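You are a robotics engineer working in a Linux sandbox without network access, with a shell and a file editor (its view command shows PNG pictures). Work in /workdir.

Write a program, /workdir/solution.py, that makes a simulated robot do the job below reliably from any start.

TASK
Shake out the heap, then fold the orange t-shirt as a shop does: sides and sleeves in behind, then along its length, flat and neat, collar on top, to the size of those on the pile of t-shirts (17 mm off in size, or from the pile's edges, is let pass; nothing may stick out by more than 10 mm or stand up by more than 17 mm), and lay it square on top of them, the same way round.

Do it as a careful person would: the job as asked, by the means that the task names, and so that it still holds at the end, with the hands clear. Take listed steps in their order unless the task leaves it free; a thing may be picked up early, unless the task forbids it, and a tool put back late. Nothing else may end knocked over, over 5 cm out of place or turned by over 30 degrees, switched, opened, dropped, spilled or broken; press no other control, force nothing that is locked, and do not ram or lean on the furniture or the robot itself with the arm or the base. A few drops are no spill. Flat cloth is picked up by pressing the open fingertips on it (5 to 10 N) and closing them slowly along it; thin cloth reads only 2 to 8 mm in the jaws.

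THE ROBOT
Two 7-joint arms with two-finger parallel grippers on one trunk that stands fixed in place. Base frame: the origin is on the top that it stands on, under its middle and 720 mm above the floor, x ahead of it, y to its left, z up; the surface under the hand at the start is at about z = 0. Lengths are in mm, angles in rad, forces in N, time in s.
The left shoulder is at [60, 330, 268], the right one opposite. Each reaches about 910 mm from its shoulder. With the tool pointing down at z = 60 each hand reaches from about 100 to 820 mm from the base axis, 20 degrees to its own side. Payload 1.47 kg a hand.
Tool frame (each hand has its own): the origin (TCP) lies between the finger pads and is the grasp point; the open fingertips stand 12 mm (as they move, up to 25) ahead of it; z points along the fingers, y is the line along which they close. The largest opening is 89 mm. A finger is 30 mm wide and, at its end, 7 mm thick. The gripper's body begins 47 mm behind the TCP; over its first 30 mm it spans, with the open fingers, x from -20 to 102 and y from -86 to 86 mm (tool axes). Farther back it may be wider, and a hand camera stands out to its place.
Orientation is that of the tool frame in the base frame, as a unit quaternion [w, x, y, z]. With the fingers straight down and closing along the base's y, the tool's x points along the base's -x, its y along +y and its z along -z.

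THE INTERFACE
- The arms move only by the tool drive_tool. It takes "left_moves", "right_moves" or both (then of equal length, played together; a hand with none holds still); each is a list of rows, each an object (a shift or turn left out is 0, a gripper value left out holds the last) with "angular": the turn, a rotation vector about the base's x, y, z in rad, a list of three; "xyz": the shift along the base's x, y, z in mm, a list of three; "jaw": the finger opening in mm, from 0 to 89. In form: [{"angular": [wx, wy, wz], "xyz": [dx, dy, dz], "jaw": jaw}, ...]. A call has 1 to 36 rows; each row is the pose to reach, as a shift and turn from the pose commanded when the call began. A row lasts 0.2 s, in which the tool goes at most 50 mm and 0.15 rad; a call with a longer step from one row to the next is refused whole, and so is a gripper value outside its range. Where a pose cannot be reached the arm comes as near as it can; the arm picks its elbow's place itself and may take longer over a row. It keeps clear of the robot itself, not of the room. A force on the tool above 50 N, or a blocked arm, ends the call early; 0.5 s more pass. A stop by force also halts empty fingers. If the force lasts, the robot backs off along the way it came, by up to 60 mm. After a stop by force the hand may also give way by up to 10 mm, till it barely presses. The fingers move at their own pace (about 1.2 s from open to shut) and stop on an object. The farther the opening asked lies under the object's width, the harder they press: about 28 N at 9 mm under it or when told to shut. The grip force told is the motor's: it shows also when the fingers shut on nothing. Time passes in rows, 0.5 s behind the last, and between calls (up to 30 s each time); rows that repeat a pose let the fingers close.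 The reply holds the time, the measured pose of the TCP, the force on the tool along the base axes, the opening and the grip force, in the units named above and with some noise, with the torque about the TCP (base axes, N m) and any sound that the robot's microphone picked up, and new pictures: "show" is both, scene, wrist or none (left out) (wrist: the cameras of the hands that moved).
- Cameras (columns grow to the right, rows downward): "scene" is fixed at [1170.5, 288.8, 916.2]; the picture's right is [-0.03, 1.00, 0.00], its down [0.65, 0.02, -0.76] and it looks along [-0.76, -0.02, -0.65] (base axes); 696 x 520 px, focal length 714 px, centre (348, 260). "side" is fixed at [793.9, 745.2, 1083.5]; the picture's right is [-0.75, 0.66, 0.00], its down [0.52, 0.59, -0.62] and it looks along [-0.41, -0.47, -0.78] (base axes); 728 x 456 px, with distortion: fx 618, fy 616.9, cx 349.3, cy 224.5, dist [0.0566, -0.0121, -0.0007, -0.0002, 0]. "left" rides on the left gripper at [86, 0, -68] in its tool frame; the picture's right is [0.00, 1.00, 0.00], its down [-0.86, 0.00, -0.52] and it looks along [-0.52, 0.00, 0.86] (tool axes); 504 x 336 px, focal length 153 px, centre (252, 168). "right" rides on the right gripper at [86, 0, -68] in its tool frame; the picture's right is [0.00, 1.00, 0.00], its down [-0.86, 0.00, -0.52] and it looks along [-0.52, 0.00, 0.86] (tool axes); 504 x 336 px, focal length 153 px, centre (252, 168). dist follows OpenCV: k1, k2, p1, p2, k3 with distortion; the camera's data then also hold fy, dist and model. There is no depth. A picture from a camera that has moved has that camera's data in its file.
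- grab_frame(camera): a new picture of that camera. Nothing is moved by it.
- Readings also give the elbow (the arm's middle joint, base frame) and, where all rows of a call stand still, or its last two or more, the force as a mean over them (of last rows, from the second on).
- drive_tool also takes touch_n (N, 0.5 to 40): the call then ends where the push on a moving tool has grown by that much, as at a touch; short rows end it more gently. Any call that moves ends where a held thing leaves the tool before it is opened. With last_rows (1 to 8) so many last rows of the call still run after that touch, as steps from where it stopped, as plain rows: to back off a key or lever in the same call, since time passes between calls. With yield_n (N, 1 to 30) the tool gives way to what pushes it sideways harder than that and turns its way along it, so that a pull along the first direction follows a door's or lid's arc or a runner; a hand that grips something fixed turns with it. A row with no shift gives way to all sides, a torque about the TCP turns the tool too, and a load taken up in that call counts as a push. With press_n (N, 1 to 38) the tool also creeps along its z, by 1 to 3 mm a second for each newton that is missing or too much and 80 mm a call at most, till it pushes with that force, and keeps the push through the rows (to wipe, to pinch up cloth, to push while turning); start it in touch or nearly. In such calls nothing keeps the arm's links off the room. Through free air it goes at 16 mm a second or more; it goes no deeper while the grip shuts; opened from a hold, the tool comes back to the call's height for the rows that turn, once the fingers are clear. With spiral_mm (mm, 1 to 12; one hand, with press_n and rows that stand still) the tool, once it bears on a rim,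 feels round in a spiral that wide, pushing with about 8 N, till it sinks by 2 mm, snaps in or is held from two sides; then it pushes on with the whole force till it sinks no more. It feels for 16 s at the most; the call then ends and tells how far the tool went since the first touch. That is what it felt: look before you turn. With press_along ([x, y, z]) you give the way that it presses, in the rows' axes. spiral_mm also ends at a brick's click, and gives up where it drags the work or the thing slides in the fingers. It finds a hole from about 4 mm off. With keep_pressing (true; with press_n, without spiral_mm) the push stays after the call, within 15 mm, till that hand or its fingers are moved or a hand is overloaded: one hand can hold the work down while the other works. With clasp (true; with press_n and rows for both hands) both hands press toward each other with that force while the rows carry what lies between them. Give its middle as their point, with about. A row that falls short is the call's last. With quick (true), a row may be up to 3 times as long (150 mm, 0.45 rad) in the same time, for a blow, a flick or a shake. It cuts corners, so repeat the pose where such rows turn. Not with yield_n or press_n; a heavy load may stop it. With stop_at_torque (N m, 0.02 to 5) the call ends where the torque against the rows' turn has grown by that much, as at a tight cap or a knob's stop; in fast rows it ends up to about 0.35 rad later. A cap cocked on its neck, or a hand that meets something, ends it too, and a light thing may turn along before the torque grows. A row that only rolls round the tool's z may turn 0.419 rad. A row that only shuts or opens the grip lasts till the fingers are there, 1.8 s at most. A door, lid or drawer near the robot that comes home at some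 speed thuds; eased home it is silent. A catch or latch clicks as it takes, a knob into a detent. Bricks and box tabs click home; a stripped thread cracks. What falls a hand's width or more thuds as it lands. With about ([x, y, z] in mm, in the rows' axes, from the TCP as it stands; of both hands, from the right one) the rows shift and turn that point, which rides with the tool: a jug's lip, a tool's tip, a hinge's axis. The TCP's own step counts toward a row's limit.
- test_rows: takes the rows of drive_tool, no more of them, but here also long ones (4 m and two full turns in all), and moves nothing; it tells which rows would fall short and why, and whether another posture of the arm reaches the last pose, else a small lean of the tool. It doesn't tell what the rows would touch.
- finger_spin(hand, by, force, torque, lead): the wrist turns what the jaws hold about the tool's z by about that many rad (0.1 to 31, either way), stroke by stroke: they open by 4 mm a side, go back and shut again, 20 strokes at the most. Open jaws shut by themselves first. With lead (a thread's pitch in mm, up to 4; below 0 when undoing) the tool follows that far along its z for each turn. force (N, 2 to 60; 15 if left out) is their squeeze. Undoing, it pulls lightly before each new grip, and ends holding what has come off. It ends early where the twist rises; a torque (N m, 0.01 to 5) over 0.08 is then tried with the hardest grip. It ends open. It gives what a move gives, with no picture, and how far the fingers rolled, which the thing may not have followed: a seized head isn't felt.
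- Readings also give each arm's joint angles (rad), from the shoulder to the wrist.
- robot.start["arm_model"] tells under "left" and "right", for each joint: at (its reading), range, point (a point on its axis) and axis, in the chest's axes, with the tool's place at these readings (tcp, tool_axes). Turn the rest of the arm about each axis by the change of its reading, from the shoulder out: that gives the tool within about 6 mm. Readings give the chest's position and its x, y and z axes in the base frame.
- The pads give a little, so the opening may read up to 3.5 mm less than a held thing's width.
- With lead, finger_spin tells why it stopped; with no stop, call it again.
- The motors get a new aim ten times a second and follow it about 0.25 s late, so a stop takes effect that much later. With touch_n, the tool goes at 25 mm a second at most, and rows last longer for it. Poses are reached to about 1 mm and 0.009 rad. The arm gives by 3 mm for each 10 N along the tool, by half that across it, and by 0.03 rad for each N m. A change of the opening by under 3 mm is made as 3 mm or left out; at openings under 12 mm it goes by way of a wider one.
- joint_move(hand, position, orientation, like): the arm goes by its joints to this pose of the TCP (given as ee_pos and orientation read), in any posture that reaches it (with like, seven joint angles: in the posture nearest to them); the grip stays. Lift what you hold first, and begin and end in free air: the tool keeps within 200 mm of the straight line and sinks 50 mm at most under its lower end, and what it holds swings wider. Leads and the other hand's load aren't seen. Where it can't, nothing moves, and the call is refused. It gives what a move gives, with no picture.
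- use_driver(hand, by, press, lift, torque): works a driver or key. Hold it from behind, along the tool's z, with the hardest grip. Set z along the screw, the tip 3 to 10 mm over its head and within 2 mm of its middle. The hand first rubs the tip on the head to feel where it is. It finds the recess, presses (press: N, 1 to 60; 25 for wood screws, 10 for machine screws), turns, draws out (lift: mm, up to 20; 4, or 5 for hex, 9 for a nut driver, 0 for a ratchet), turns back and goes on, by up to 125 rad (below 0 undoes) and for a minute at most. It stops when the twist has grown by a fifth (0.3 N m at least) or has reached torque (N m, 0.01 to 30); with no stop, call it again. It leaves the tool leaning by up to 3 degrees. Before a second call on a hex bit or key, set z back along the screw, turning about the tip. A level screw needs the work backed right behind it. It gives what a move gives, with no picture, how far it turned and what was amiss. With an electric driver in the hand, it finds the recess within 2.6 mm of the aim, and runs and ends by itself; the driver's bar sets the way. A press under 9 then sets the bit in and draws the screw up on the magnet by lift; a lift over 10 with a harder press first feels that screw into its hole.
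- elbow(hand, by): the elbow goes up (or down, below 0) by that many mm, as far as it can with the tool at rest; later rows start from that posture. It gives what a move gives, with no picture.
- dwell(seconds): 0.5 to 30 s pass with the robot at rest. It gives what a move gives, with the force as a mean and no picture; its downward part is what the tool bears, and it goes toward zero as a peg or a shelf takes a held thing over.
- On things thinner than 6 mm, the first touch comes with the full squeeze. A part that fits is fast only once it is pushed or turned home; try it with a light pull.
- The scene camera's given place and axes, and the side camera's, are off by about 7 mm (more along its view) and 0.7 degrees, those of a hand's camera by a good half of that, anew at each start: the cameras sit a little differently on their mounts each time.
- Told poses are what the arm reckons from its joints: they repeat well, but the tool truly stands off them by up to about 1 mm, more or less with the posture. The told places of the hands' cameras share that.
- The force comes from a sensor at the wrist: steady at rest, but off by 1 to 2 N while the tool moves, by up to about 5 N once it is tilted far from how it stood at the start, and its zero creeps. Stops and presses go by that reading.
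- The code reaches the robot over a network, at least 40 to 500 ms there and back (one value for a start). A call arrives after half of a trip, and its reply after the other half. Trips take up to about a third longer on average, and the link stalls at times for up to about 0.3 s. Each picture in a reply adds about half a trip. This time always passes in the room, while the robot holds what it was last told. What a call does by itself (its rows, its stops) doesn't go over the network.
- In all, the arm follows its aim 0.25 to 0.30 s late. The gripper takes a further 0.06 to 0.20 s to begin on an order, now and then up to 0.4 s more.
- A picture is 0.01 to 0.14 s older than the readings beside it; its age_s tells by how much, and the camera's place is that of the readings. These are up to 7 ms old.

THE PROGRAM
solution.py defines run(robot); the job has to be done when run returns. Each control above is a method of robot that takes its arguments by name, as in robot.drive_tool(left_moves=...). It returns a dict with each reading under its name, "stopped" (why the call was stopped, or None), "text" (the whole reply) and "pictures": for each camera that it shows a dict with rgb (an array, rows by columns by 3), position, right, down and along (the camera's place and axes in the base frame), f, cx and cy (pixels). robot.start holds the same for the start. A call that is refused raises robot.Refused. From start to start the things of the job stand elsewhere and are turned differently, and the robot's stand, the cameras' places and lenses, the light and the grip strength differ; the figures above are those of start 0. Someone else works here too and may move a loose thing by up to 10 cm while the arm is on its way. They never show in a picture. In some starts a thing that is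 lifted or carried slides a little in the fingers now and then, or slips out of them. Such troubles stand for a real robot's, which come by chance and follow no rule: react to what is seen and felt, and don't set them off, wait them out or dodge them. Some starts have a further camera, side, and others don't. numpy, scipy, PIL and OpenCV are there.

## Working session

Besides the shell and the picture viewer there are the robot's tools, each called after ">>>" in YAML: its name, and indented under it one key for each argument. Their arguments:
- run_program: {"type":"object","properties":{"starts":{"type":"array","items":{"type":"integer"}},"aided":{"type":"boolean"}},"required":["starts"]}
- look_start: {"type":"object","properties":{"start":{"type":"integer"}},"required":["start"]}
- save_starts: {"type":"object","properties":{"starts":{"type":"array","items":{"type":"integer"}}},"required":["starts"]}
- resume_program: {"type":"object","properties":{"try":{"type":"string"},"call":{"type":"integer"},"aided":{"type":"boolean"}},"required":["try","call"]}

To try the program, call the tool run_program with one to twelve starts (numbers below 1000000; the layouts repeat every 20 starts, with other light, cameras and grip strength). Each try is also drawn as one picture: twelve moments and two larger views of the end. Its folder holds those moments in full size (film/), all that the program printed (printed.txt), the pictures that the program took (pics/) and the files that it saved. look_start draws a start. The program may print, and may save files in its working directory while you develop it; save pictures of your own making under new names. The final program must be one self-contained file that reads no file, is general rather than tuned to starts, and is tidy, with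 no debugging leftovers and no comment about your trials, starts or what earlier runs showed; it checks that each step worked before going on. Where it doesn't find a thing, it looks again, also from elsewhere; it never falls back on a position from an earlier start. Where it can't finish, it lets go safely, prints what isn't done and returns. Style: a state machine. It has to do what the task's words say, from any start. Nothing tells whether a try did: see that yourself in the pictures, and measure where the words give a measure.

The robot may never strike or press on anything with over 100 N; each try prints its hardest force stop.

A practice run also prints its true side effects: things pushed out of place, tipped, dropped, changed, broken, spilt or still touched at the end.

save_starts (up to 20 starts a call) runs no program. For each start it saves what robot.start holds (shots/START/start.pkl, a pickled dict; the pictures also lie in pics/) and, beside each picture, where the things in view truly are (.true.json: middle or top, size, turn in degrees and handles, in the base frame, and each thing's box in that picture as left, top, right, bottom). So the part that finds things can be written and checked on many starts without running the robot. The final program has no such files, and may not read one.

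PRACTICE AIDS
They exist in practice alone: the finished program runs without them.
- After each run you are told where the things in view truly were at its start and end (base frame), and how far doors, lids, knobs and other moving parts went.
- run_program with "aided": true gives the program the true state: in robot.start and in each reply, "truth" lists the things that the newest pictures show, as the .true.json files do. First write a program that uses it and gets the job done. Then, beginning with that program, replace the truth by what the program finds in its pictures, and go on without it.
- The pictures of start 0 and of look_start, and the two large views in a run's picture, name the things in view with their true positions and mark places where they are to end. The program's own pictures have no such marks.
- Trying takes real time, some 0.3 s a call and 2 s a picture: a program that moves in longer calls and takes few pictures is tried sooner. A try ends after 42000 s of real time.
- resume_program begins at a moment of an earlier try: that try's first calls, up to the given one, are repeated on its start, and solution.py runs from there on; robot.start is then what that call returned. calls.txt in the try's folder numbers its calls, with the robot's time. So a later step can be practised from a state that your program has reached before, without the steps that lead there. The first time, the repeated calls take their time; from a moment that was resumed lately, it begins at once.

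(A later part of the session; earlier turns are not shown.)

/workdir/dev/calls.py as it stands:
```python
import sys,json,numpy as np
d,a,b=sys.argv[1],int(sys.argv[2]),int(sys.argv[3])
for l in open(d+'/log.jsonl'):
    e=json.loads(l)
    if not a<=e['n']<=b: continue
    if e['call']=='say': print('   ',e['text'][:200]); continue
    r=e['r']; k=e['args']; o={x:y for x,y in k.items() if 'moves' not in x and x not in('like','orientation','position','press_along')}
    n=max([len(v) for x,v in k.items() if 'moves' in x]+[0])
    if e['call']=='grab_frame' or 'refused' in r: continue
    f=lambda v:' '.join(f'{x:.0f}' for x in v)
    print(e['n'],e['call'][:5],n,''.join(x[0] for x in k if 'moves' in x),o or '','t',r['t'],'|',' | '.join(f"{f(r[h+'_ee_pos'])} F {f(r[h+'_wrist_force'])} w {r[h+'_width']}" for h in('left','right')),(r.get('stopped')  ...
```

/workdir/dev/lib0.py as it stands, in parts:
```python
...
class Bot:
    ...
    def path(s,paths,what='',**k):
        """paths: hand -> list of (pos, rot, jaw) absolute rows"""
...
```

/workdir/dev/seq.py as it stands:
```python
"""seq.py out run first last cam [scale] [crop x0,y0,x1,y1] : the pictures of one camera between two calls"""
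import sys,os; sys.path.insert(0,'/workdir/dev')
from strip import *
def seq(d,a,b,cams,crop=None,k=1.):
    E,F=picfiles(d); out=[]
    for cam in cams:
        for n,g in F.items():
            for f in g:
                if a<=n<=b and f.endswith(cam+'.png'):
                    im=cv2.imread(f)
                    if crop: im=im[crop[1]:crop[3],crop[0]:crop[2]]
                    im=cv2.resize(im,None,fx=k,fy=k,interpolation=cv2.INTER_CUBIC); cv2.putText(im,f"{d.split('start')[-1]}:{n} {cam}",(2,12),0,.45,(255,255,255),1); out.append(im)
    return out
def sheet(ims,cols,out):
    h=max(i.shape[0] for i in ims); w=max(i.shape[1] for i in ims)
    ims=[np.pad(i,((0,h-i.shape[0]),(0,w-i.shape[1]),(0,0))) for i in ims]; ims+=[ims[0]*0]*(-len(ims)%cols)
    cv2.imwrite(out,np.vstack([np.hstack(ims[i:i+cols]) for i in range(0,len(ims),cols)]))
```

View /workdir/view/a.png

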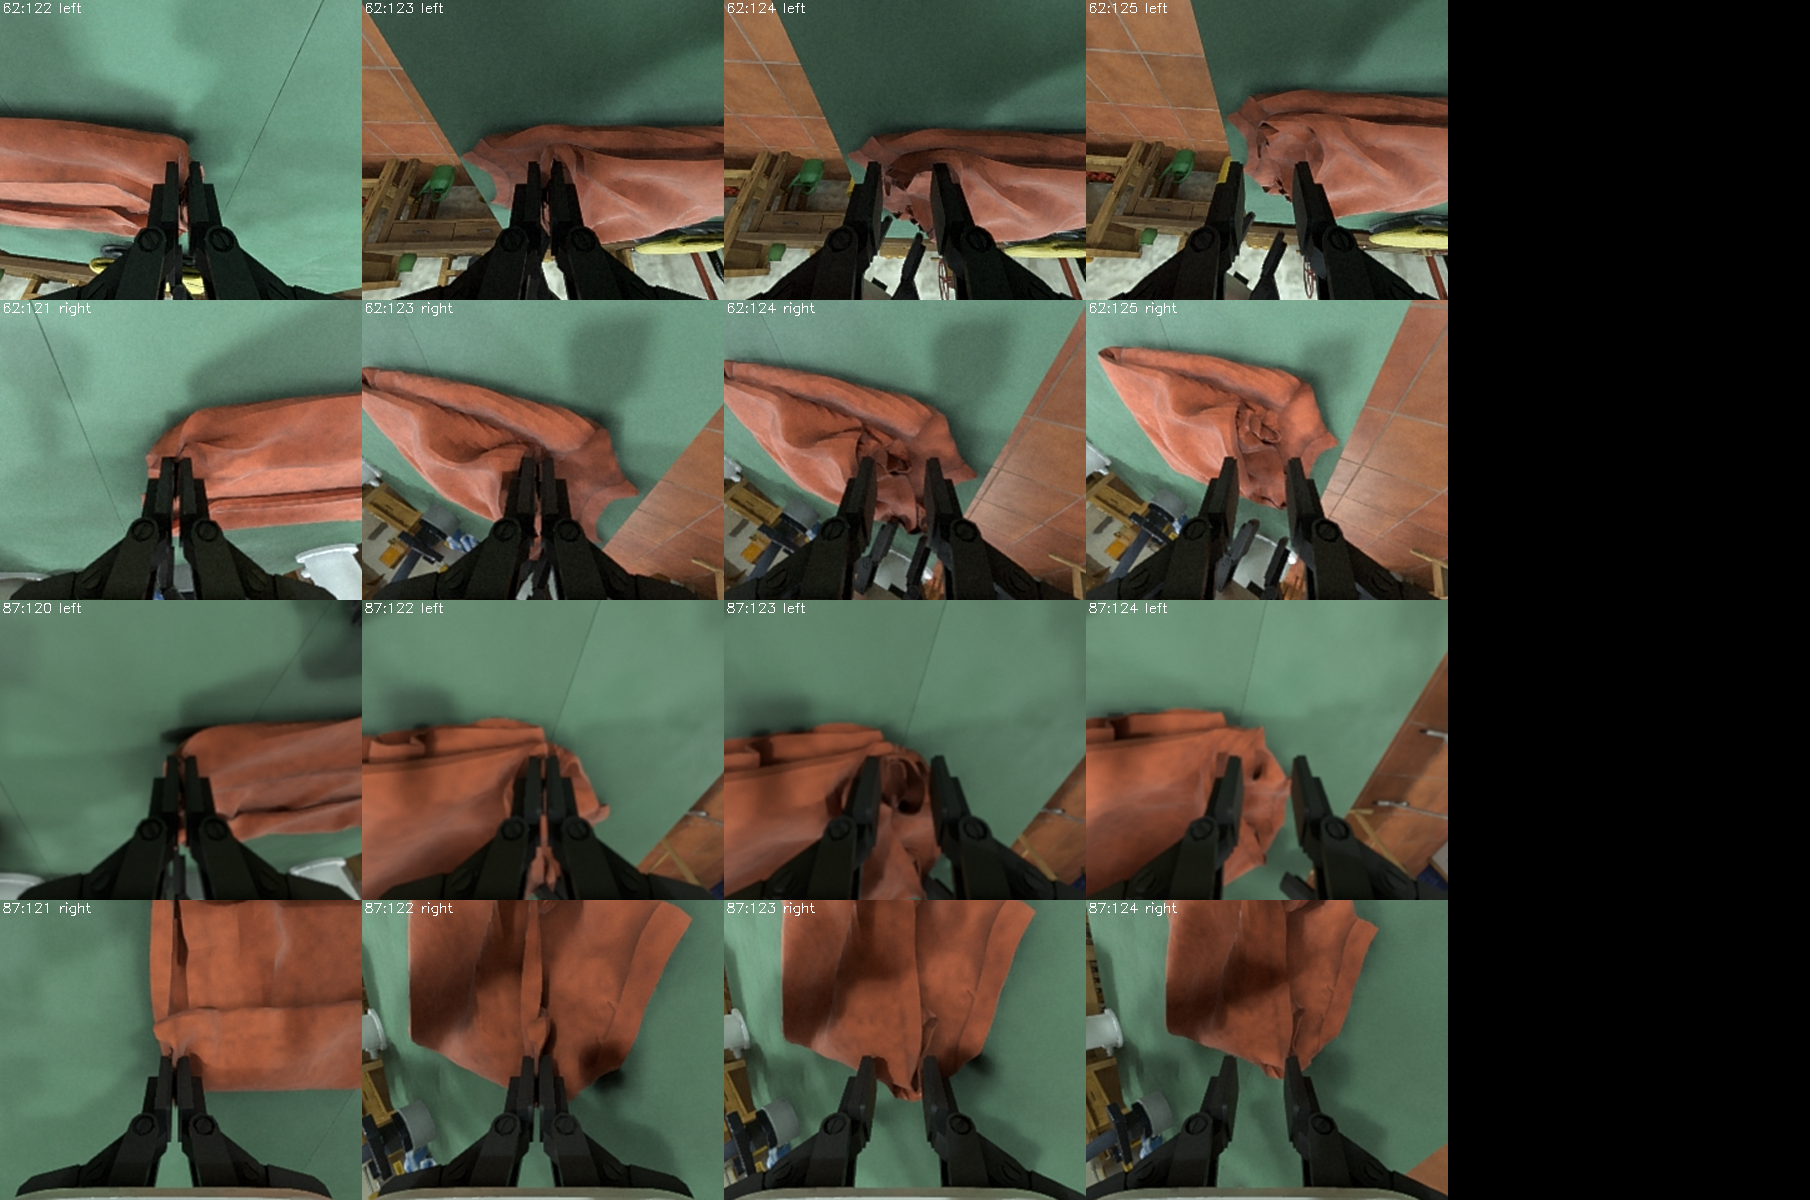

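```bash
cd /workdir; sed -n 76,161p dev/x2.py | cut -c1-230; sed -i "s/if e\['call'\]=='grab_frame' or 'refused' in r: continue/if e['call'] in('grab_frame','test_rows') or 'refused' in r: continue/" dev/calls.py; python3 dev/calls.py runs/012_start26 152 176 | cut -c1-220
```

```text
def gesture_release(job,base,mode,tag):
    c=job.cloth; SHOW['on']=True
    c._go(lambda k:[k[-3],k[-3]],(3,FAST))
    if mode==0: c._go(lambda k:[k[-2],raised(k[-2],18)],(12,15))
    else:
        def iron(k):
            a=k[-3].copy(); f=unit(k[-2,:2]-k[-4,:2]); a[2]=base+(4,4,9)[mode]; a[4]=0; b=a.copy(); b[:2]+=f*52; return [a,b]
        c._go(iron,(12,10)); c._go(lambda k:[raised(iron(k)[1],25)],15)
    SHOW['on']=False; c._go(lambda k:[k[-1]],FAST); c.keys={}
_go0=Handling._go
def take_show(job,plan):
    job.cloth.take(plan,job.patch)
    for h in job.cloth.keys: job.hands.robot.grab_frame(camera=h)
    job.hands.robot.say('JAWS',[job.hands.width(h) for h in job.cloth.keys])
def do_fold(job,tracks,base,mode,tag):
    take_show(job,job.planner.best_plan([tracks])[0]); SHOW['on']=True
    try:
        pace=min(STEADY,length(tracks[-1][6,:2]-tracks[-1][4,:2])/9); job.cloth.carry(4,5,pace); job.cloth.carry(6,6,pace)
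    finally: SHOW['on']=False
    gesture_release(job,base,mode,tag)
def unroll(job,side,mode):
    b=job.body; P=b.world([345,side*138]); inw=b.angle-side*np.pi/2; d=direction(inw); base=PILE_TOP if job.pile.distance(P)<-5 else 0
    air=[[(15,25),(75,22)],[(10,90),(50,25)],[(10,90),(60,14),(20,10)]][mode]; end=(85,58,4)[mode]
    pl=Pinch(40,0,0,4); tr=track(*pl.keys(P,inw,base),*[key(P+d*x,z+base,inw) for x,z in air],*Pinch(36,0,0,4).release_keys(P+d*end,inw,inw,base+4))
    job.cloth.take(job.planner.best_plan([[tr]])[0],job.patch); job.cloth.carry(4,4+len(air),22); job.cloth.release()
def fold_sides(self):
    say=self.hands.robot.say; b=self.body; todo=[s for s in SIDES if not self.folds[s]]
    if not todo: return 'fold_length'
    side=min(todo,key=lambda s:self.pile.distance(b.world([220,s*159]))); n=2-len(todo); self.folds[side]+=1
    t=truth_of(self,('left','right','scene')); P=np.array(t['own_corners'],float)[:,:2]
    if n:
        hem=P[np.argmax(side*b.local(P[:2])[:,1])]; o=hem-side*b.left*b.width/2; b=self.body=Body(o,heading(np.array(t['neck'][:2])-o),b.width,b.reach)
    tip=true_tips(t,b)[side]; drawn=None
    if side*tip[1]<205:
        mode=(I//2+n)%3; say('UNROLL',side,mode); unroll(self,side,mode)
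        self.look_at_shirt(b.world([220,0]),460); report(self,'unrolled',b); drawn=b.world([318,side*222])
    stations=np.arange(30,120,4.); station=stations[np.argmax(self.eyes.room.table.distance(b.world(grid(stations,[side*b.width/2])))<-16)]
    e0=np.array([station,np.nanmedian(self.patch.extent(b,station+np.array([-8,0,8]),1,side))]); e1=sleeve_end(self.patch,b,side)
    v0,v1,mode,over=(I+n*2)%4,(I+1+n*2)%4,(I//4+n)%3,(0,30)[(I//2+n)%2]
    say('SIDE',side,'pinch',v0,v1,'release',mode,'over',over,np.round([e0,e1]).tolist())
    trs=[]
    for e,v,dr in((e0,v0,None),(e1,v1,drawn)):
        tk=EDGE[v]; dp=replace(DROP_EDGE,depth=tk.depth,start=tk.depth-18); E=b.world(e); a=e[0] if dr is None else 318
        if dr is not None: dr=b.world([e[0],side*222]); a=e[0]
        tr=fold_track(tk,dp,E,b.world([a,side*FOLDED_WIDTH/2]),6,dr,over)
        if self.pile.distance(b.world(e-[0,side*20]))<-5: tr[:5,2]+=PILE_TOP
        trs.append(tr)
    do_fold(self,trs,6,mode,'side')
    self.look_at_shirt(b.world([220,0]),440,z=5.); report(self,'side done',b)
    return 'fold_sides'
Job.fold_sides=fold_sides
def fold_length(self):
    g=globals(); v,mode=I%3,(I//3)%3; tk=g['TAKE_STRIP']=STRIP[v]; g['DROP_STRIP']=replace(DROP_STRIP,depth=tk.depth,start=tk.depth-20)
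    end=I//2%2; g['packet_grips']=lambda size:([[size[0]/2-11 if end else -size[0]/2,s*(size[1]/2-26)] for s in SIDES],np.pi*end)
    strip=fit_body(self.patch,self.body); hems=strip.local(hem_grips(self.patch,strip,24)); batch=Frame(strip.origin[None],np.array([strip.angle]))
    drag=max(DRAGS,key=lambda d:self.places.length_scores(batch,strip.reach,d)[0]); self.hands.robot.say('HALF pinch',v,'release',mode,'drag',drag)
    do_fold(self,hem_over_tracks(strip,hems,strip.reach,drag),14,mode,'half')
    self.body=Body(strip.world([strip.reach/2-drag,0]),strip.angle,strip.width,strip.reach/2); return 'stack'
Job.fold_length=fold_length
def stack(self):
    g=globals(); v=I%2+(I//4==1); tk=g['TAKE_PACKET']=[Pinch(50,12,30,0,.25),Pinch(46,2,22,0,.58,20),Pinch(40,2,20,0,.15)][v]; g['DROP_PACKET']=replace(DROP_PACKET,depth=tk.depth,start=tk.depth-32)
    patch=self.look_at_shirt(self.body.world([self.body.reach/2,0]),240,z=10.); packet=square_up(patch,self.body.angle); report(self,'packet',packet)
    self.hands.robot.say('STACK end',I//2%2,'pinch',v)
    plan=self.planner.best_plan(stack_jobs(packet,self.pile,*packet_grips(packet.size)),orders=[HANDS])[0]
    if plan.margin<TIGHTEST:
        end=1-I//2%2; self.hands.robot.say('STACK other end',end); g['packet_grips']=lambda size:([[size[0]/2-11 if end else -size[0]/2,s*(size[1]/2-22)] for s in SIDES],np.pi*end)
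        plan=self.planner.best_plan(stack_jobs(packet,self.pile,*packet_grips(packet.size)),orders=[HANDS])[0]
    take_show(self,plan); SHOW['on']=True
    try:
        for i in(4,5,6,7): self.cloth.carry(i,i,STEADY if i<7 else 22); self.hands.robot.grab_frame(camera='scene')
    finally: SHOW['on']=False
    gesture_release(self,PILE_TOP,0,'stack'); return 'check'
Job.stack=stack
def check(self):
    self.look_at_shirt(self.pile.origin,240,z=PILE_TOP+10); report(self,'stacked',self.pile); self.hands.robot.grab_frame(camera='scene')
    (g0,g1),inw=packet_grips(np.array([225.,183])); tr=[]
    for a,b in(g0,g1):
        P=self.pile.world([a*.82,b]); k=Pinch(40,0,0,0).keys(P,self.pile.angle,PILE_TOP+28); tr.append(track(*k,*k[::-1]))
    plan=self.planner.best_plan([tr],tries=0)[0]
    if plan.margin>TIGHTEST and _time.time()-self.hands.robot._t<LIMIT+300:
        c=self.cloth; c.keys=plan.keys; self.hands.travel(plan.starts); c._go(lambda k:[k[1]],20)
        for _ in range(2): self.hands.drive({h:[{}]*4 for h in HANDS},press_n=15,press_along=[0.,0.,-1.])
        self.hands.robot.say('PAT',[np.round(self.hands.fingertips(h)).tolist() for h in HANDS],[np.round(self.hands.force(h)[2]) for h in HANDS])
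        c._go(lambda k:[k[0]],30); c.keys={}; self.look_at_shirt(self.pile.origin,240,z=PILE_TOP+10); report(self,'patted',self.pile)
    return 'done'
Job.check=check
    TRUE packet [[47, 17, 12], [41, -28, 15], [-6, 16, 14], [10, -39, 18], [109, 35, 2]] top 41.0 open 0.29
    STACK end 1 lean 0.45
    PLAN -6/7 lr r:post -6@2.0 arms -5@0.8 from [[241.0, 158.0], [177.0, 35.0]] to [[252.0, -92.0], [346.0, -195.0]] lean/pitch [[0.29, 0.25, -0.32, -0.2], [0.13, 0.61, -0.25, 0.33]]
153 joint 0  {'hand': 'left'} t 405.8 | 423 258 469 F 0 0 -0 w 88.8 | 424 -259 469 F -0 -0 0 w 88.8 
154 joint 0  {'hand': 'right'} t 408.6 | 423 258 469 F 0 0 0 w 88.8 | 150 33 159 F -0 -0 0 w 88.8 
155 joint 0  {'hand': 'left'} t 413.0 | 220 161 159 F 0 -0 0 w 88.8 | 151 34 160 F -0 0 0 w 88.8 
    TEST None
159 drive 8 lr  t 417.4 | 212 161 34 F 1 1 3 w 49.9 | 149 37 31 F 0 -0 1 w 49.9 
160 drive 3 lr {'press_n': 7.0} t 418.8 | 213 161 34 F -0 1 4 w 49.9 | 148 38 30 F -1 0 7 w 50.4 
161 drive 3 l {'press_n': 7.0} t 420.1 | 213 161 34 F -0 2 7 w 50.4 | 148 38 30 F -1 0 7 w 50.4 
162 drive 10 lr  t 421.6 | 218 158 32 F 0 -1 1 w 22.8 | 151 35 31 F 0 0 0 w 13.2 stopped in row 4 (left hand): the force on the tool passed its limit a
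    JAWS [22.8, 13.2]
165 drive 7 lr {'show': 'wrist'} t 424.5 | 337 129 185 F 0 0 0 w 0.0 | 268 -6 182 F -0 0 -0 w 4.3 
167 drive 8 lr {'show': 'wrist'} t 427.4 | 236 -40 348 F 0 0 0 w 0.0 | 267 -185 345 F -0 0 -0 w 4.0 
169 drive 8 lr {'show': 'wrist'} t 430.3 | 85 -212 284 F 1 1 0 w 0.0 | 191 -320 278 F 0 0 -0 w 4.0 
171 drive 14 lr {'show': 'wrist'} t 434.4 | 257 -84 71 F 0 0 1 w 0.0 | 356 -196 72 F -1 -1 5 w 5.2 
173 drive 5 lr {'show': 'wrist'} t 436.7 | 265 -79 77 F 0 1 0 w 40.0 | 363 -190 77 F -0 0 0 w 40.0 
174 drive 5 lr {'show': 'wrist'} t 438.6 | 281 -65 106 F 0 1 0 w 40.0 | 378 -178 106 F 0 0 -0 w 40.0 
175 drive 3 lr  t 440.2 | 276 -69 205 F -0 0 0 w 40.0 | 375 -181 204 F 0 0 -0 w 40.0 
    SLIPPED
    STATE check t 440.2 real 7173
176 joint 0  {'hand': 'right'} t 442.9 | 276 -69 205 F 0 0 0 w 40.0 | 424 -259 469 F 0 0 0 w 40.0 
```

```bash
cd /workdir; python3 - <<'EOF'
import sys; sys.path.insert(0,'dev')
from seq import *
ims=seq('runs/012_start26',156,164,['left','right'],None,.9)[:6]
print(len(ims))
for s,a,b in((62,147,156),(39,148,157),(51,154,163)):
    r=seq(f'runs/012_start{s}',a,b,['scene'],None,.65); ims+=r[:4]
sheet(ims,4,'view/a.png')
EOF
grep -h "passed its limit" runs/*/log.jsonl | python3 -c "
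import sys,json
for l in sys.stdin:
    e=json.loads(l); print(e['n'],e['r']['stopped'][:150])"; grep -l "passed its limit" runs/*/log.jsonl; grep -c "left the tool" runs/*/log.jsonl | grep -v ":0"
```

```text
4
58 stopped in row 1 (right hand): the force on the tool passed its limit at 57 N (the readings are from after the stop) (hand on the other arm); the comm
59 stopped in row 1 (left hand): the force on the tool passed its limit at 66 N (the readings are from after the stop) (hand on the other arm); the comma
48 stopped in row 2 (left hand): the force on the tool passed its limit at 58 N (the readings are from after the stop) (hand on the other arm); the comma
52 stopped in row 1 (left hand): the force on the tool passed its limit at 57 N (the readings are from after the stop) (hand on the other arm); the comma
53 stopped in row 1 (left hand): the force on the tool passed its limit at 66 N (the readings are from after the stop) (hand on the other arm); the comma
180 stopped in row 5 (right hand): the force on the tool passed its limit at 59 N (the readings are from after the stop); the commanded pose is now the me
61 stopped (left hand): the force on the tool passed its limit at 50 N (the readings are from after the stop); the commanded pose is now the measured one
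runs/006_start2/log.jsonl
runs/006_start7/log.jsonl
runs/010_start31/log.jsonl
runs/011_start33/log.jsonl
runs/012_start26/log.jsonl
runs/006_start2/log.jsonl:1
runs/006_start7/log.jsonl:1
runs/010_start31/log.jsonl:1
runs/011_start87/log.jsonl:1
runs/012_start25/log.jsonl:1Traceback (most recent call last):
  File "<string>", line 4, in <module>
    e=json.loads(l); print(e['n'],e['r']['stopped'][:150])
                                  ~^^^^^
KeyError: 'r'
```

View /workdir/view/a.png

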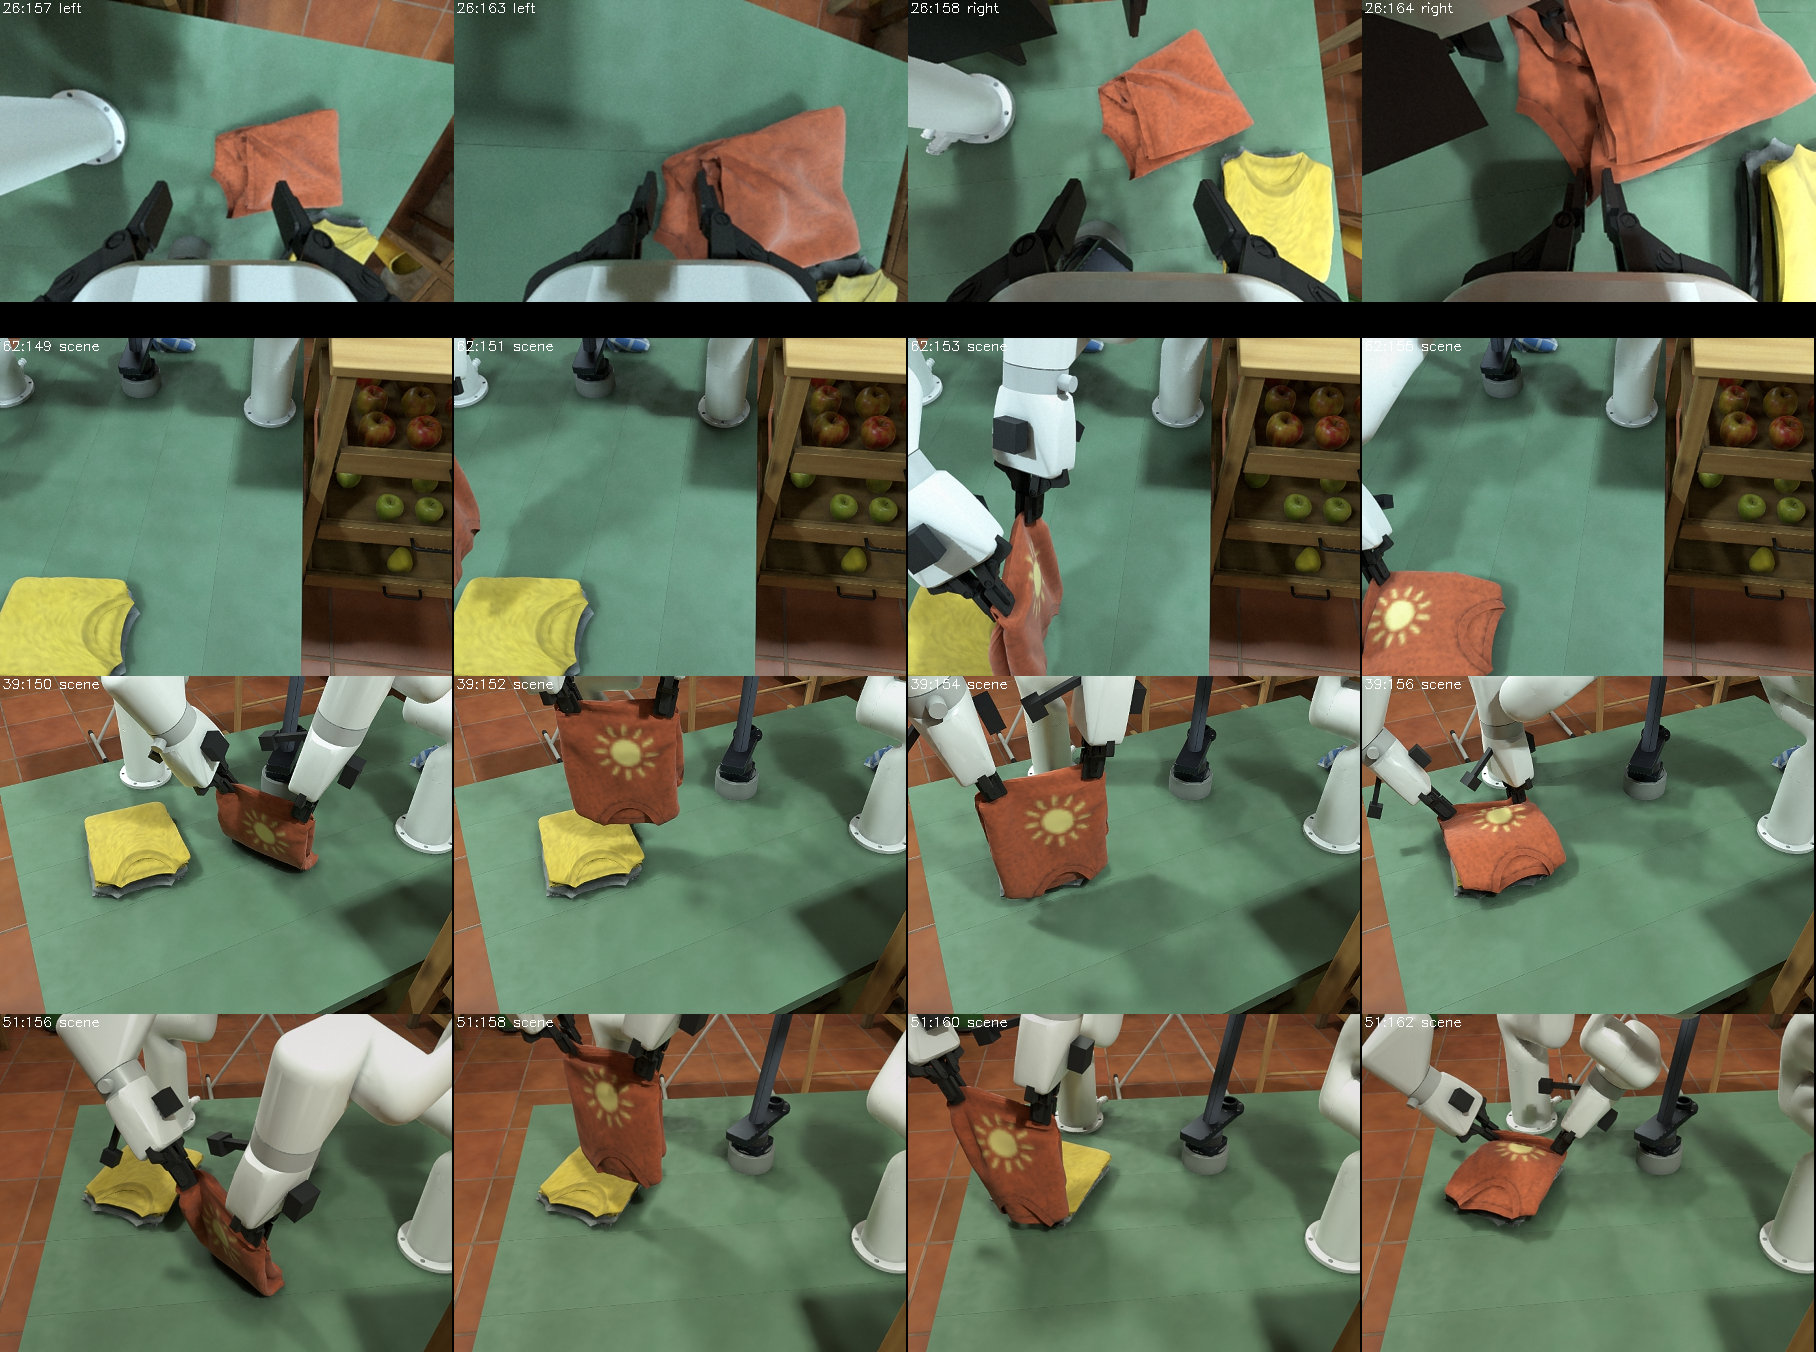

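```bash
cd /workdir; python3 dev/calls.py runs/010_start31 168 184 | cut -c1-230; python3 - <<'EOF'
import json,glob
for d in sorted(glob.glob('/workdir/runs/01[02]_*')):
    E=[json.loads(l) for l in open(d+'/log.jsonl')]
    on=False
    for e in E:
        if e['call']=='say':
            if e['text'].startswith('STACK'): on=True; print(d[-12:],e['text'],end=' ')
            elif on and e['text'].startswith('PLAN'): print(e['text'][:8],e['text'].split('lean/pitch')[1].replace(', ',','),end=' ')
            elif on and e['text'].startswith(('JAWS','SETBACK')): print(e['text'][:60]); on=False
for l in open('/workdir/runs/012_start26/log.jsonl'):
    e=json.loads(l)
    if e['n']==162 and e['call']=='drive_tool':
        print(e['r']['text'][:900]); print([[round(x,1) for x in m['xyz']]+[m['jaw']] for m in e['args']['left_moves']])
EOF
```

```text
168 drive 3 rl  t 369.6 | 213 127 175 F -0 -1 0 w 30.0 | 184 -45 179 F 0 1 -0 w 30.0 
    STATE stack t 369.6 real 6590
169 joint 0  {'hand': 'right'} t 371.4 | 213 127 175 F -1 -0 0 w 30.0 | 424 -261 470 F 1 0 0 w 30.0 
170 joint 0  {'hand': 'left'} t 374.3 | 265 53 234 F -0 -0 -0 w 30.0 | 424 -259 469 F 0 1 -0 w 30.0 
171 drive 1 lr  t 376.1 | 265 54 234 F -0 -0 0 w 88.7 | 424 -259 469 F 0 1 0 w 88.7 
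    LOOK area 50749 print 0
    square_up {'origin': [278.8, 26.8], 'angle': 183.5, 'size': [231.4, 240.1], 'top': 0.0}
    TRUE packet [[85, 86, 22], [75, -42, 19], [53, 96, 4], [24, -27, 29], [100, -88, 2]] top 37.0 open 0.35
    STACK end 0 pinch 2
    STACK other end 1
    PLAN 11/2 lr  from [[188.0, 120.0], [200.0, -76.0]] to [[318.0, -72.0], [378.0, -259.0]] lean/pitch [[-0.13, 0.07, 0.45, 0.01], [-0.15, -0.06, 0.45, -0.01]]
175 joint 0  {'hand': 'left'} t 384.8 | 168 119 157 F 0 -0 -0 w 88.7 | 424 -259 469 F 1 1 -0 w 88.7 
176 joint 0  {'hand': 'right'} t 388.9 | 168 118 157 F -0 -0 -0 w 88.7 | 180 -79 158 F -0 0 0 w 88.7 
179 drive 9 lr  t 392.2 | 170 113 29 F -1 2 4 w 40.5 | 178 -75 29 F -1 -3 8 w 40.1 
180 drive 10 lr  t 393.8 | 180 114 28 F 1 1 2 w 1.1 | 188 -74 27 F 1 -1 2 w 7.6 stopped in row 5 (right hand): the force on the tool passed its limit 
    JAWS [1.1, 7.6]
183 drive 7 lr {'show': 'wrist'} t 396.2 | 292 127 184 F -0 -0 -0 w 0.0 | 306 -70 183 F -0 -0 0 w 0.0 stopped in row 7 (left hand): the held thing left the tool; the comman
184 drive 1 lr {'show': 'wrist'} t 397.1 | 294 126 184 F -0 -0 0 w 0.0 | 306 -70 184 F -0 -0 -0 w 0.0 
/010_start22 STACK end 0 pinch 0 PLAN -5/  [[-0.25,0.0,0.37,0.09],[0.25,0.0,-0.44,0.01]] SETBACK stack the fingers did not catch the cloth
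/010_start22 STACK end 0 pinch 0 PLAN -6/  [[-0.25,0.0,0.37,0.09],[0.25,0.0,-0.44,0.01]] SETBACK stack the fingers did not catch the cloth
/010_start22 STACK end 0 pinch 0 PLAN -7/  [[-0.25,0.0,0.37,0.06],[0.25,0.0,-0.44,0.0]] SETBACK stack the fingers did not catch the cloth
/010_start22 STACK end 0 pinch 0 PLAN -6/  [[-0.25,0.0,0.38,0.09],[0.25,0.0,-0.44,0.01]] SETBACK stack the fingers did not catch the cloth
/010_start29 STACK end 0 pinch 1 PLAN 10/  [[0.58,0.04,-0.2,0.14],[0.54,0.16,-0.34,0.21]] SETBACK stack the fingertips find nothing to press on
/010_start29 STACK end 0 pinch 1 PLAN 10/  [[0.58,-0.05,-0.2,0.11],[-0.54,-0.12,0.36,-0.15]] SETBACK stack the fingertips find nothing to press on
/010_start29 STACK end 0 pinch 1 /010_start29 STACK other end 1 PLAN -31  [[-0.57,-0.54,0.46,0.05],[0.53,0.06,-0.44,0.02]] SETBACK stack the hands have no room to take the shirt there
/010_start29 STACK end 0 pinch 1 /010_start29 STACK other end 1 PLAN -31  [[-0.57,-0.54,0.47,0.05],[0.53,0.07,-0.44,0.02]] SETBACK stack the hands have no room to take the shirt there
/010_start29 STACK end 0 pinch 1 /010_start29 STACK other end 1 PLAN -32  [[0.58,0.31,-0.41,-0.02],[0.51,0.12,-0.37,0.17]] SETBACK stack the hands have no room to take the shirt there
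/010_start30 STACK end 1 pinch 1 /010_start30 STACK other end 0 PLAN -53  [[-0.52,0.18,0.06,0.69],[0.58,0.55,-0.1,-0.28]] SETBACK stack the hands have no room to take the shirt there
/010_start30 STACK end 1 pinch 1 /010_start30 STACK other end 0 PLAN -45  [[0.58,0.17,-0.1,-0.05],[0.58,0.55,-0.28,0.27]] SETBACK stack the hands have no room to take the shirt there
/010_start30 STACK end 1 pinch 1 /010_start30 STACK other end 0 PLAN -56  [[0.58,0.21,-0.11,-0.2],[0.57,0.59,-0.29,0.26]] SETBACK stack the hands have no room to take the shirt there
/010_start30 STACK end 1 pinch 1 /010_start30 STACK other end 0 PLAN -56  [[0.58,0.21,-0.11,-0.2],[0.57,0.58,-0.29,0.26]] SETBACK stack the hands have no room to take the shirt there
/010_start30 STACK end 1 pinch 1 /010_start30 STACK other end 0 PLAN -45  [[0.58,0.23,-0.11,-0.08],[0.57,0.56,-0.29,0.26]] SETBACK stack the hands have no room to take the shirt there
/010_start31 STACK end 0 pinch 2 /010_start31 STACK other end 1 PLAN 11/  [[-0.13,0.07,0.45,0.01],[-0.15,-0.06,0.45,-0.01]] JAWS [1.1, 7.6]
/010_start42 STACK end 1 pinch 0 PLAN -3/  [[-0.25,-0.06,0.35,-0.09],[0.23,0.45,-0.27,0.13]] SETBACK stack the fingers did not catch the cloth
/010_start42 STACK end 1 pinch 0 PLAN -2/  [[-0.25,0.0,0.33,-0.09],[0.23,0.49,-0.29,0.15]] SETBACK stack the fingers did not catch the cloth
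/010_start42 STACK end 1 pinch 0 PLAN -6/  [[-0.25,-0.03,0.36,-0.11],[0.23,0.45,-0.27,0.12]] SETBACK stack the fingers did not catch the cloth
/010_start42 STACK end 1 pinch 0 PLAN 2/5  [[-0.24,-0.05,0.42,0.07],[0.23,0.59,-0.29,0.11]] SETBACK stack the fingertips find nothing to press on
/010_start47 STACK end 1 pinch 1 PLAN 8/2  [[-0.58,0.14,0.57,0.08],[-0.58,-0.12,0.35,-0.38]] SETBACK stack the fingertips find nothing to press on
/010_start47 STACK end 1 pinch 1 PLAN 7/3  [[0.59,-0.06,-0.47,-0.03],[-0.57,-0.19,0.3,-0.31]] SETBACK stack the fingertips find nothing to press on
/010_start47 STACK end 1 pinch 1 PLAN 7/2  [[-0.58,0.13,0.56,0.2],[-0.58,-0.13,0.34,-0.27]] SETBACK stack the fingertips find nothing to press on
/012_start26 STACK end 1 lean 0.45 PLAN -58  [[0.25,-0.18,-0.42,-0.18],[0.26,0.38,-0.45,0.22]] SETBACK stack the hands have no room to take the shirt there
/012_start26 STACK end 1 lean 0.45 PLAN -6/  [[0.29,0.25,-0.32,-0.2],[0.13,0.61,-0.25,0.33]] JAWS [22.8, 13.2]
/012_start39 STACK end -1 lean 0.45 PLAN 4/7  [[0.24,0.38,-0.01,-0.07],[0.3,0.14,-0.28,-0.55]] JAWS [7.2, 7.2]
/012_start51 STACK end -1 lean 0.45 PLAN 10/  [[0.25,0.21,-0.13,0.55],[0.22,-0.28,-0.28,-0.65]] JAWS [7.2, 6.8]
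/012_start62 STACK end -1 lean 0.45 PLAN 10/  [[-0.25,-0.22,0.31,-0.44],[-0.26,0.21,0.38,0.27]] JAWS [7.2, 6.8]
/012_start87 STACK end -1 lean 0.45 PLAN 13/  [[0.25,-0.19,-0.38,-0.19],[0.25,0.19,-0.44,0.33]] JAWS [7.4, 7.4]
t: 421.6
left_ee_pos: [217.5, 158.3, 32.1]
left_orientation: [0.024, 0.869, 0.429, 0.243]
left_wrist_force: [0.0, -0.8, 0.9]
left_torque: [0.13, 0.05, 0.03]
left_width: 22.8
left_gripper_force: 0.1
left_joint angles: [0.641, -0.356, 0.524, 3.084, -0.791, 0.454, 2.787]
left_elbow: [-3.1, 344.1, 558.9]
right_ee_pos: [150.9, 35.4, 30.9]
right_orientation: [-0.032, 0.905, 0.323, 0.276]
right_wrist_force: [0.1, 0.2, 0.1]
right_torque: [-0.03, 0.03, -0.02]
right_width: 13.2
right_gripper_force: 0.2
right_joint angles: [0.665, 0.127, 0.777, 2.656, -1.504, 0.545, 2.131]
right_elbow: [96.0, -255.0, 554.0]
left joints allow a turn about the tool's z of: [6.109, -0.175]
right joints allow a turn about the tool's z of: [0.873, -2.094]
chest position: [0.0, 0.0, 267.9]
chest axes: [[1.0, 0.0, 0.0], [0.0, 1.0, 0.0001], [0.0, -0.0001, 1.0]]
stops so far: 1, the hardest at 78 N
stopped in row 4 (left ha
[[-0.4, 0.5, 0.1, 50.0], [3.9, -1.1, -1.7, 37.5], [8.2, -2.6, -3.5, 25.0], [12.6, -4.0, -5.2, 13.0], [16.8, -5.6, -7.1, 0.0], [16.8, -5.6, -7.1, 0.0], [16.8, -5.6, -7.1, 0.0], [16.8, -5.6, -3.1, 0.0], [16.8, -5.6, 5.9, 0.0], [16.8, -5.6, 14.9, 0.0]]
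```

```bash
cd /workdir; python3 - <<'EOF'
import sys; sys.path.insert(0,'dev')
from seq import *
ims=[]
for s,a,b in((62,146,156),(39,147,157),(87,147,157)):
    for cam in('left','right'):
        r=seq(f'runs/012_start{s}',a,b,[cam],(110,40,400,270),1.1)[:6]; ims+=r+[r[0]*0]*(6-len(r))
sheet(ims,6,'view/a.png')
import json
for s in(62,39,87,51):
    on=False; last=None
    for l in open(f'runs/012_start{s}/log.jsonl'):
        e=json.loads(l)
        if e['call']=='say': on=on or e['text'].startswith('STACK'); continue
        for t in e['r'].get('truth') or []:
            if on and t['name'].startswith('orange') and t['own_corners']!=last:
                last=t['own_corners']; P=np.array(last); print(s,e['n'],'hem apart',round(np.linalg.norm(P[0]-P[1])),'tips apart',round(np.linalg.norm(P[2]-P[3])),np.round(P).astype(int).tolist(),t['neck'],t['top_z'])
EOF
```

```text
62 138 hem apart 78 tips apart 52 [[382, -358, 5], [456, -336, 15], [435, -251, 20], [384, -253, 13]] [398.0, -368.0, 2.0] 46.0
62 143 hem apart 78 tips apart 52 [[382, -358, 5], [456, -335, 15], [435, -251, 20], [384, -253, 13]] [398.0, -368.0, 2.0] 46.0
62 144 hem apart 79 tips apart 53 [[382, -358, 5], [457, -335, 16], [436, -250, 20], [384, -253, 13]] [398.0, -368.0, 2.0] 46.0
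62 145 hem apart 80 tips apart 52 [[382, -355, 4], [458, -333, 15], [435, -250, 21], [384, -254, 13]] [400.0, -368.0, 2.0] 44.0
62 148 hem apart 75 tips apart 53 [[383, -352, 4], [457, -340, 7], [438, -294, 67], [386, -290, 60]] [401.0, -366.0, 4.0] 177.0
62 149 hem apart 75 tips apart 53 [[383, -352, 4], [457, -341, 6], [438, -296, 67], [386, -291, 61]] [401.0, -366.0, 4.0] 177.0
62 150 hem apart 133 tips apart 72 [[541, -99, 143], [673, -85, 145], [628, -91, 203], [556, -87, 210]] [576.0, -47.0, 111.0] 343.0
62 151 hem apart 133 tips apart 74 [[546, -104, 144], [678, -92, 146], [631, -96, 202], [558, -91, 211]] [579.0, -73.0, 110.0] 343.0
62 152 hem apart 152 tips apart 86 [[628, 129, 74], [779, 135, 92], [724, 126, 130], [640, 137, 145]] [677.0, 177.0, 52.0] 280.0
62 153 hem apart 153 tips apart 83 [[626, 118, 74], [777, 134, 92], [720, 121, 130], [639, 130, 145]] [680.0, 146.0, 50.0] 279.0
62 154 hem apart 156 tips apart 77 [[622, 73, 47], [775, 62, 16], [717, 57, 43], [646, 33, 60]] [669.0, 135.0, 39.0] 77.0
62 156 hem apart 157 tips apart 76 [[626, 73, 46], [779, 57, 15], [721, 53, 43], [649, 34, 60]] [675.0, 133.0, 38.0] 79.0
62 157 hem apart 159 tips apart 76 [[624, 69, 46], [779, 57, 15], [720, 53, 43], [649, 31, 60]] [669.0, 130.0, 42.0] 77.0
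39 139 hem apart 115 tips apart 91 [[235, 95, 10], [214, -18, 9], [231, -32, 15], [285, 41, 14]] [179.0, 51.0, 2.0] 64.0
39 144 hem apart 115 tips apart 90 [[235, 95, 10], [215, -18, 9], [232, -32, 16], [285, 41, 14]] [179.0, 51.0, 2.0] 66.0
39 145 hem apart 115 tips apart 90 [[236, 95, 11], [215, -18, 9], [233, -32, 16], [285, 41, 14]] [179.0, 51.0, 2.0] 66.0
39 146 hem apart 115 tips apart 88 [[237, 95, 10], [215, -18, 9], [234, -33, 16], [285, 39, 14]] [179.0, 52.0, 2.0] 65.0
39 149 hem apart 117 tips apart 92 [[235, 93, 12], [213, -22, 14], [217, -32, 27], [260, 44, 56]] [181.0, 49.0, 2.0] 179.0
39 150 hem apart 117 tips apart 92 [[236, 93, 11], [214, -22, 14], [219, -32, 26], [261, 44, 56]] [182.0, 48.0, 2.0] 178.0
39 151 hem apart 154 tips apart 96 [[266, -69, 157], [307, -217, 165], [309, -206, 167], [286, -119, 201]] [313.0, -130.0, 101.0] 338.0
39 152 hem apart 155 tips apart 98 [[266, -69, 157], [307, -218, 166], [309, -208, 167], [287, -119, 201]] [314.0, -130.0, 101.0] 338.0
39 153 hem apart 154 tips apart 94 [[348, -87, 92], [451, -201, 97], [451, -190, 100], [388, -129, 133]] [427.0, -122.0, 37.0] 273.0
39 154 hem apart 154 tips apart 93 [[343, -91, 93], [448, -204, 99], [446, -195, 101], [385, -132, 133]] [412.0, -135.0, 36.0] 274.0
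39 155 hem apart 158 tips apart 94 [[286, -123, 51], [395, -237, 53], [393, -234, 54], [317, -179, 52]] [393.0, -129.0, 37.0] 76.0
39 156 hem apart 158 tips apart 94 [[285, -123, 51], [395, -237, 53], [393, -234, 54], [317, -179, 52]] [393.0, -129.0, 37.0] 76.0
39 157 hem apart 160 tips apart 94 [[283, -121, 43], [394, -236, 52], [392, -232, 54], [316, -177, 51]] [388.0, -124.0, 37.0] 76.0
39 158 hem apart 163 tips apart 97 [[270, -124, 36], [387, -236, 52], [385, -232, 53], [305, -178, 52]] [375.0, -122.0, 42.0] 76.0
87 138 hem apart 73 tips apart 75 [[421, -267, 14], [493, -253, 16], [526, -212, 6], [461, -175, 8]] [437.0, -297.0, 3.0] 45.0
87 144 hem apart 76 tips apart 75 [[420, -267, 14], [494, -251, 19], [526, -212, 6], [461, -175, 8]] [437.0, -297.0, 3.0] 44.0
87 145 hem apart 77 tips apart 75 [[419, -267, 14], [494, -251, 19], [526, -212, 6], [461, -175, 8]] [437.0, -297.0, 3.0] 43.0
87 146 hem apart 82 tips apart 74 [[415, -265, 15], [494, -246, 25], [525, -215, 7], [462, -177, 8]] [431.0, -297.0, 5.0] 42.0
87 149 hem apart 69 tips apart 72 [[424, -263, 8], [492, -255, 11], [529, -221, 11], [471, -204, 50]] [432.0, -295.0, 2.0] 177.0
87 150 hem apart 69 tips apart 71 [[425, -263, 7], [493, -255, 10], [530, -223, 12], [473, -207, 52]] [432.0, -294.0, 2.0] 178.0
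87 151 hem apart 88 tips apart 72 [[525, -82, 143], [610, -64, 158], [646, -37, 162], [584, -39, 198]] [533.0, -49.0, 102.0] 341.0
87 152 hem apart 88 tips apart 69 [[527, -86, 143], [611, -66, 158], [644, -36, 162], [585, -41, 198]] [534.0, -53.0, 101.0] 341.0
87 153 hem apart 81 tips apart 70 [[544, 102, 78], [616, 136, 91], [649, 169, 93], [592, 157, 132]] [537.0, 150.0, 36.0] 276.0
87 154 hem apart 80 tips apart 73 [[543, 101, 77], [617, 128, 92], [657, 159, 94], [594, 153, 130]] [544.0, 134.0, 35.0] 275.0
87 155 hem apart 85 tips apart 76 [[554, 56, 43], [633, 87, 45], [680, 113, 47], [624, 63, 61]] [542.0, 115.0, 36.0] 80.0
87 157 hem apart 85 tips apart 77 [[554, 56, 43], [633, 87, 45], [680, 114, 47], [623, 64, 61]] [542.0, 115.0, 36.0] 82.0
87 158 hem apart 88 tips apart 77 [[555, 56, 43], [638, 85, 45], [687, 108, 45], [627, 62, 61]] [548.0, 116.0, 41.0] 83.0
51 145 hem apart 81 tips apart 11 [[306, 124, 24], [299, 44, 15], [369, 64, 18], [375, 57, 24]] [276.0, 108.0, 2.0] 41.0
51 150 hem apart 81 tips apart 11 [[306, 124, 24], [299, 44, 16], [369, 64, 18], [375, 57, 24]] [276.0, 108.0, 2.0] 41.0
51 151 hem apart 83 tips apart 12 [[307, 125, 25], [300, 43, 16], [369, 64, 18], [376, 57, 24]] [276.0, 108.0, 2.0] 40.0
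51 152 hem apart 89 tips apart 12 [[311, 128, 24], [303, 40, 14], [370, 64, 18], [377, 57, 24]] [276.0, 106.0, 2.0] 46.0
51 155 hem apart 82 tips apart 19 [[308, 115, 4], [302, 35, 21], [323, 68, 64], [308, 63, 74]] [282.0, 93.0, 2.0] 192.0
51 157 hem apart 104 tips apart 20 [[288, -52, 150], [288, -155, 164], [292, -106, 204], [275, -116, 205]] [308.0, -86.0, 108.0] 343.0
51 158 hem apart 103 tips apart 19 [[289, -53, 150], [293, -155, 164], [295, -106, 204], [278, -115, 204]] [315.0, -86.0, 108.0] 342.0
51 159 hem apart 91 tips apart 23 [[364, -104, 81], [403, -182, 108], [384, -152, 135], [369, -169, 135]] [424.0, -123.0, 47.0] 286.0
51 160 hem apart 92 tips apart 21 [[358, -108, 81], [398, -186, 108], [379, -154, 136], [366, -171, 136]] [414.0, -128.0, 46.0] 286.0
51 161 hem apart 86 tips apart 9 [[308, -131, 46], [320, -215, 59], [293, -183, 55], [289, -191, 52]] [375.0, -137.0, 41.0] 82.0
51 163 hem apart 87 tips apart 10 [[309, -131, 45], [321, -216, 58], [294, -183, 54], [290, -192, 52]] [375.0, -138.0, 41.0] 80.0
51 164 hem apart 89 tips apart 8 [[309, -131, 45], [320, -219, 57], [294, -185, 54], [290, -192, 52]] [374.0, -145.0, 43.0] 81.0
```

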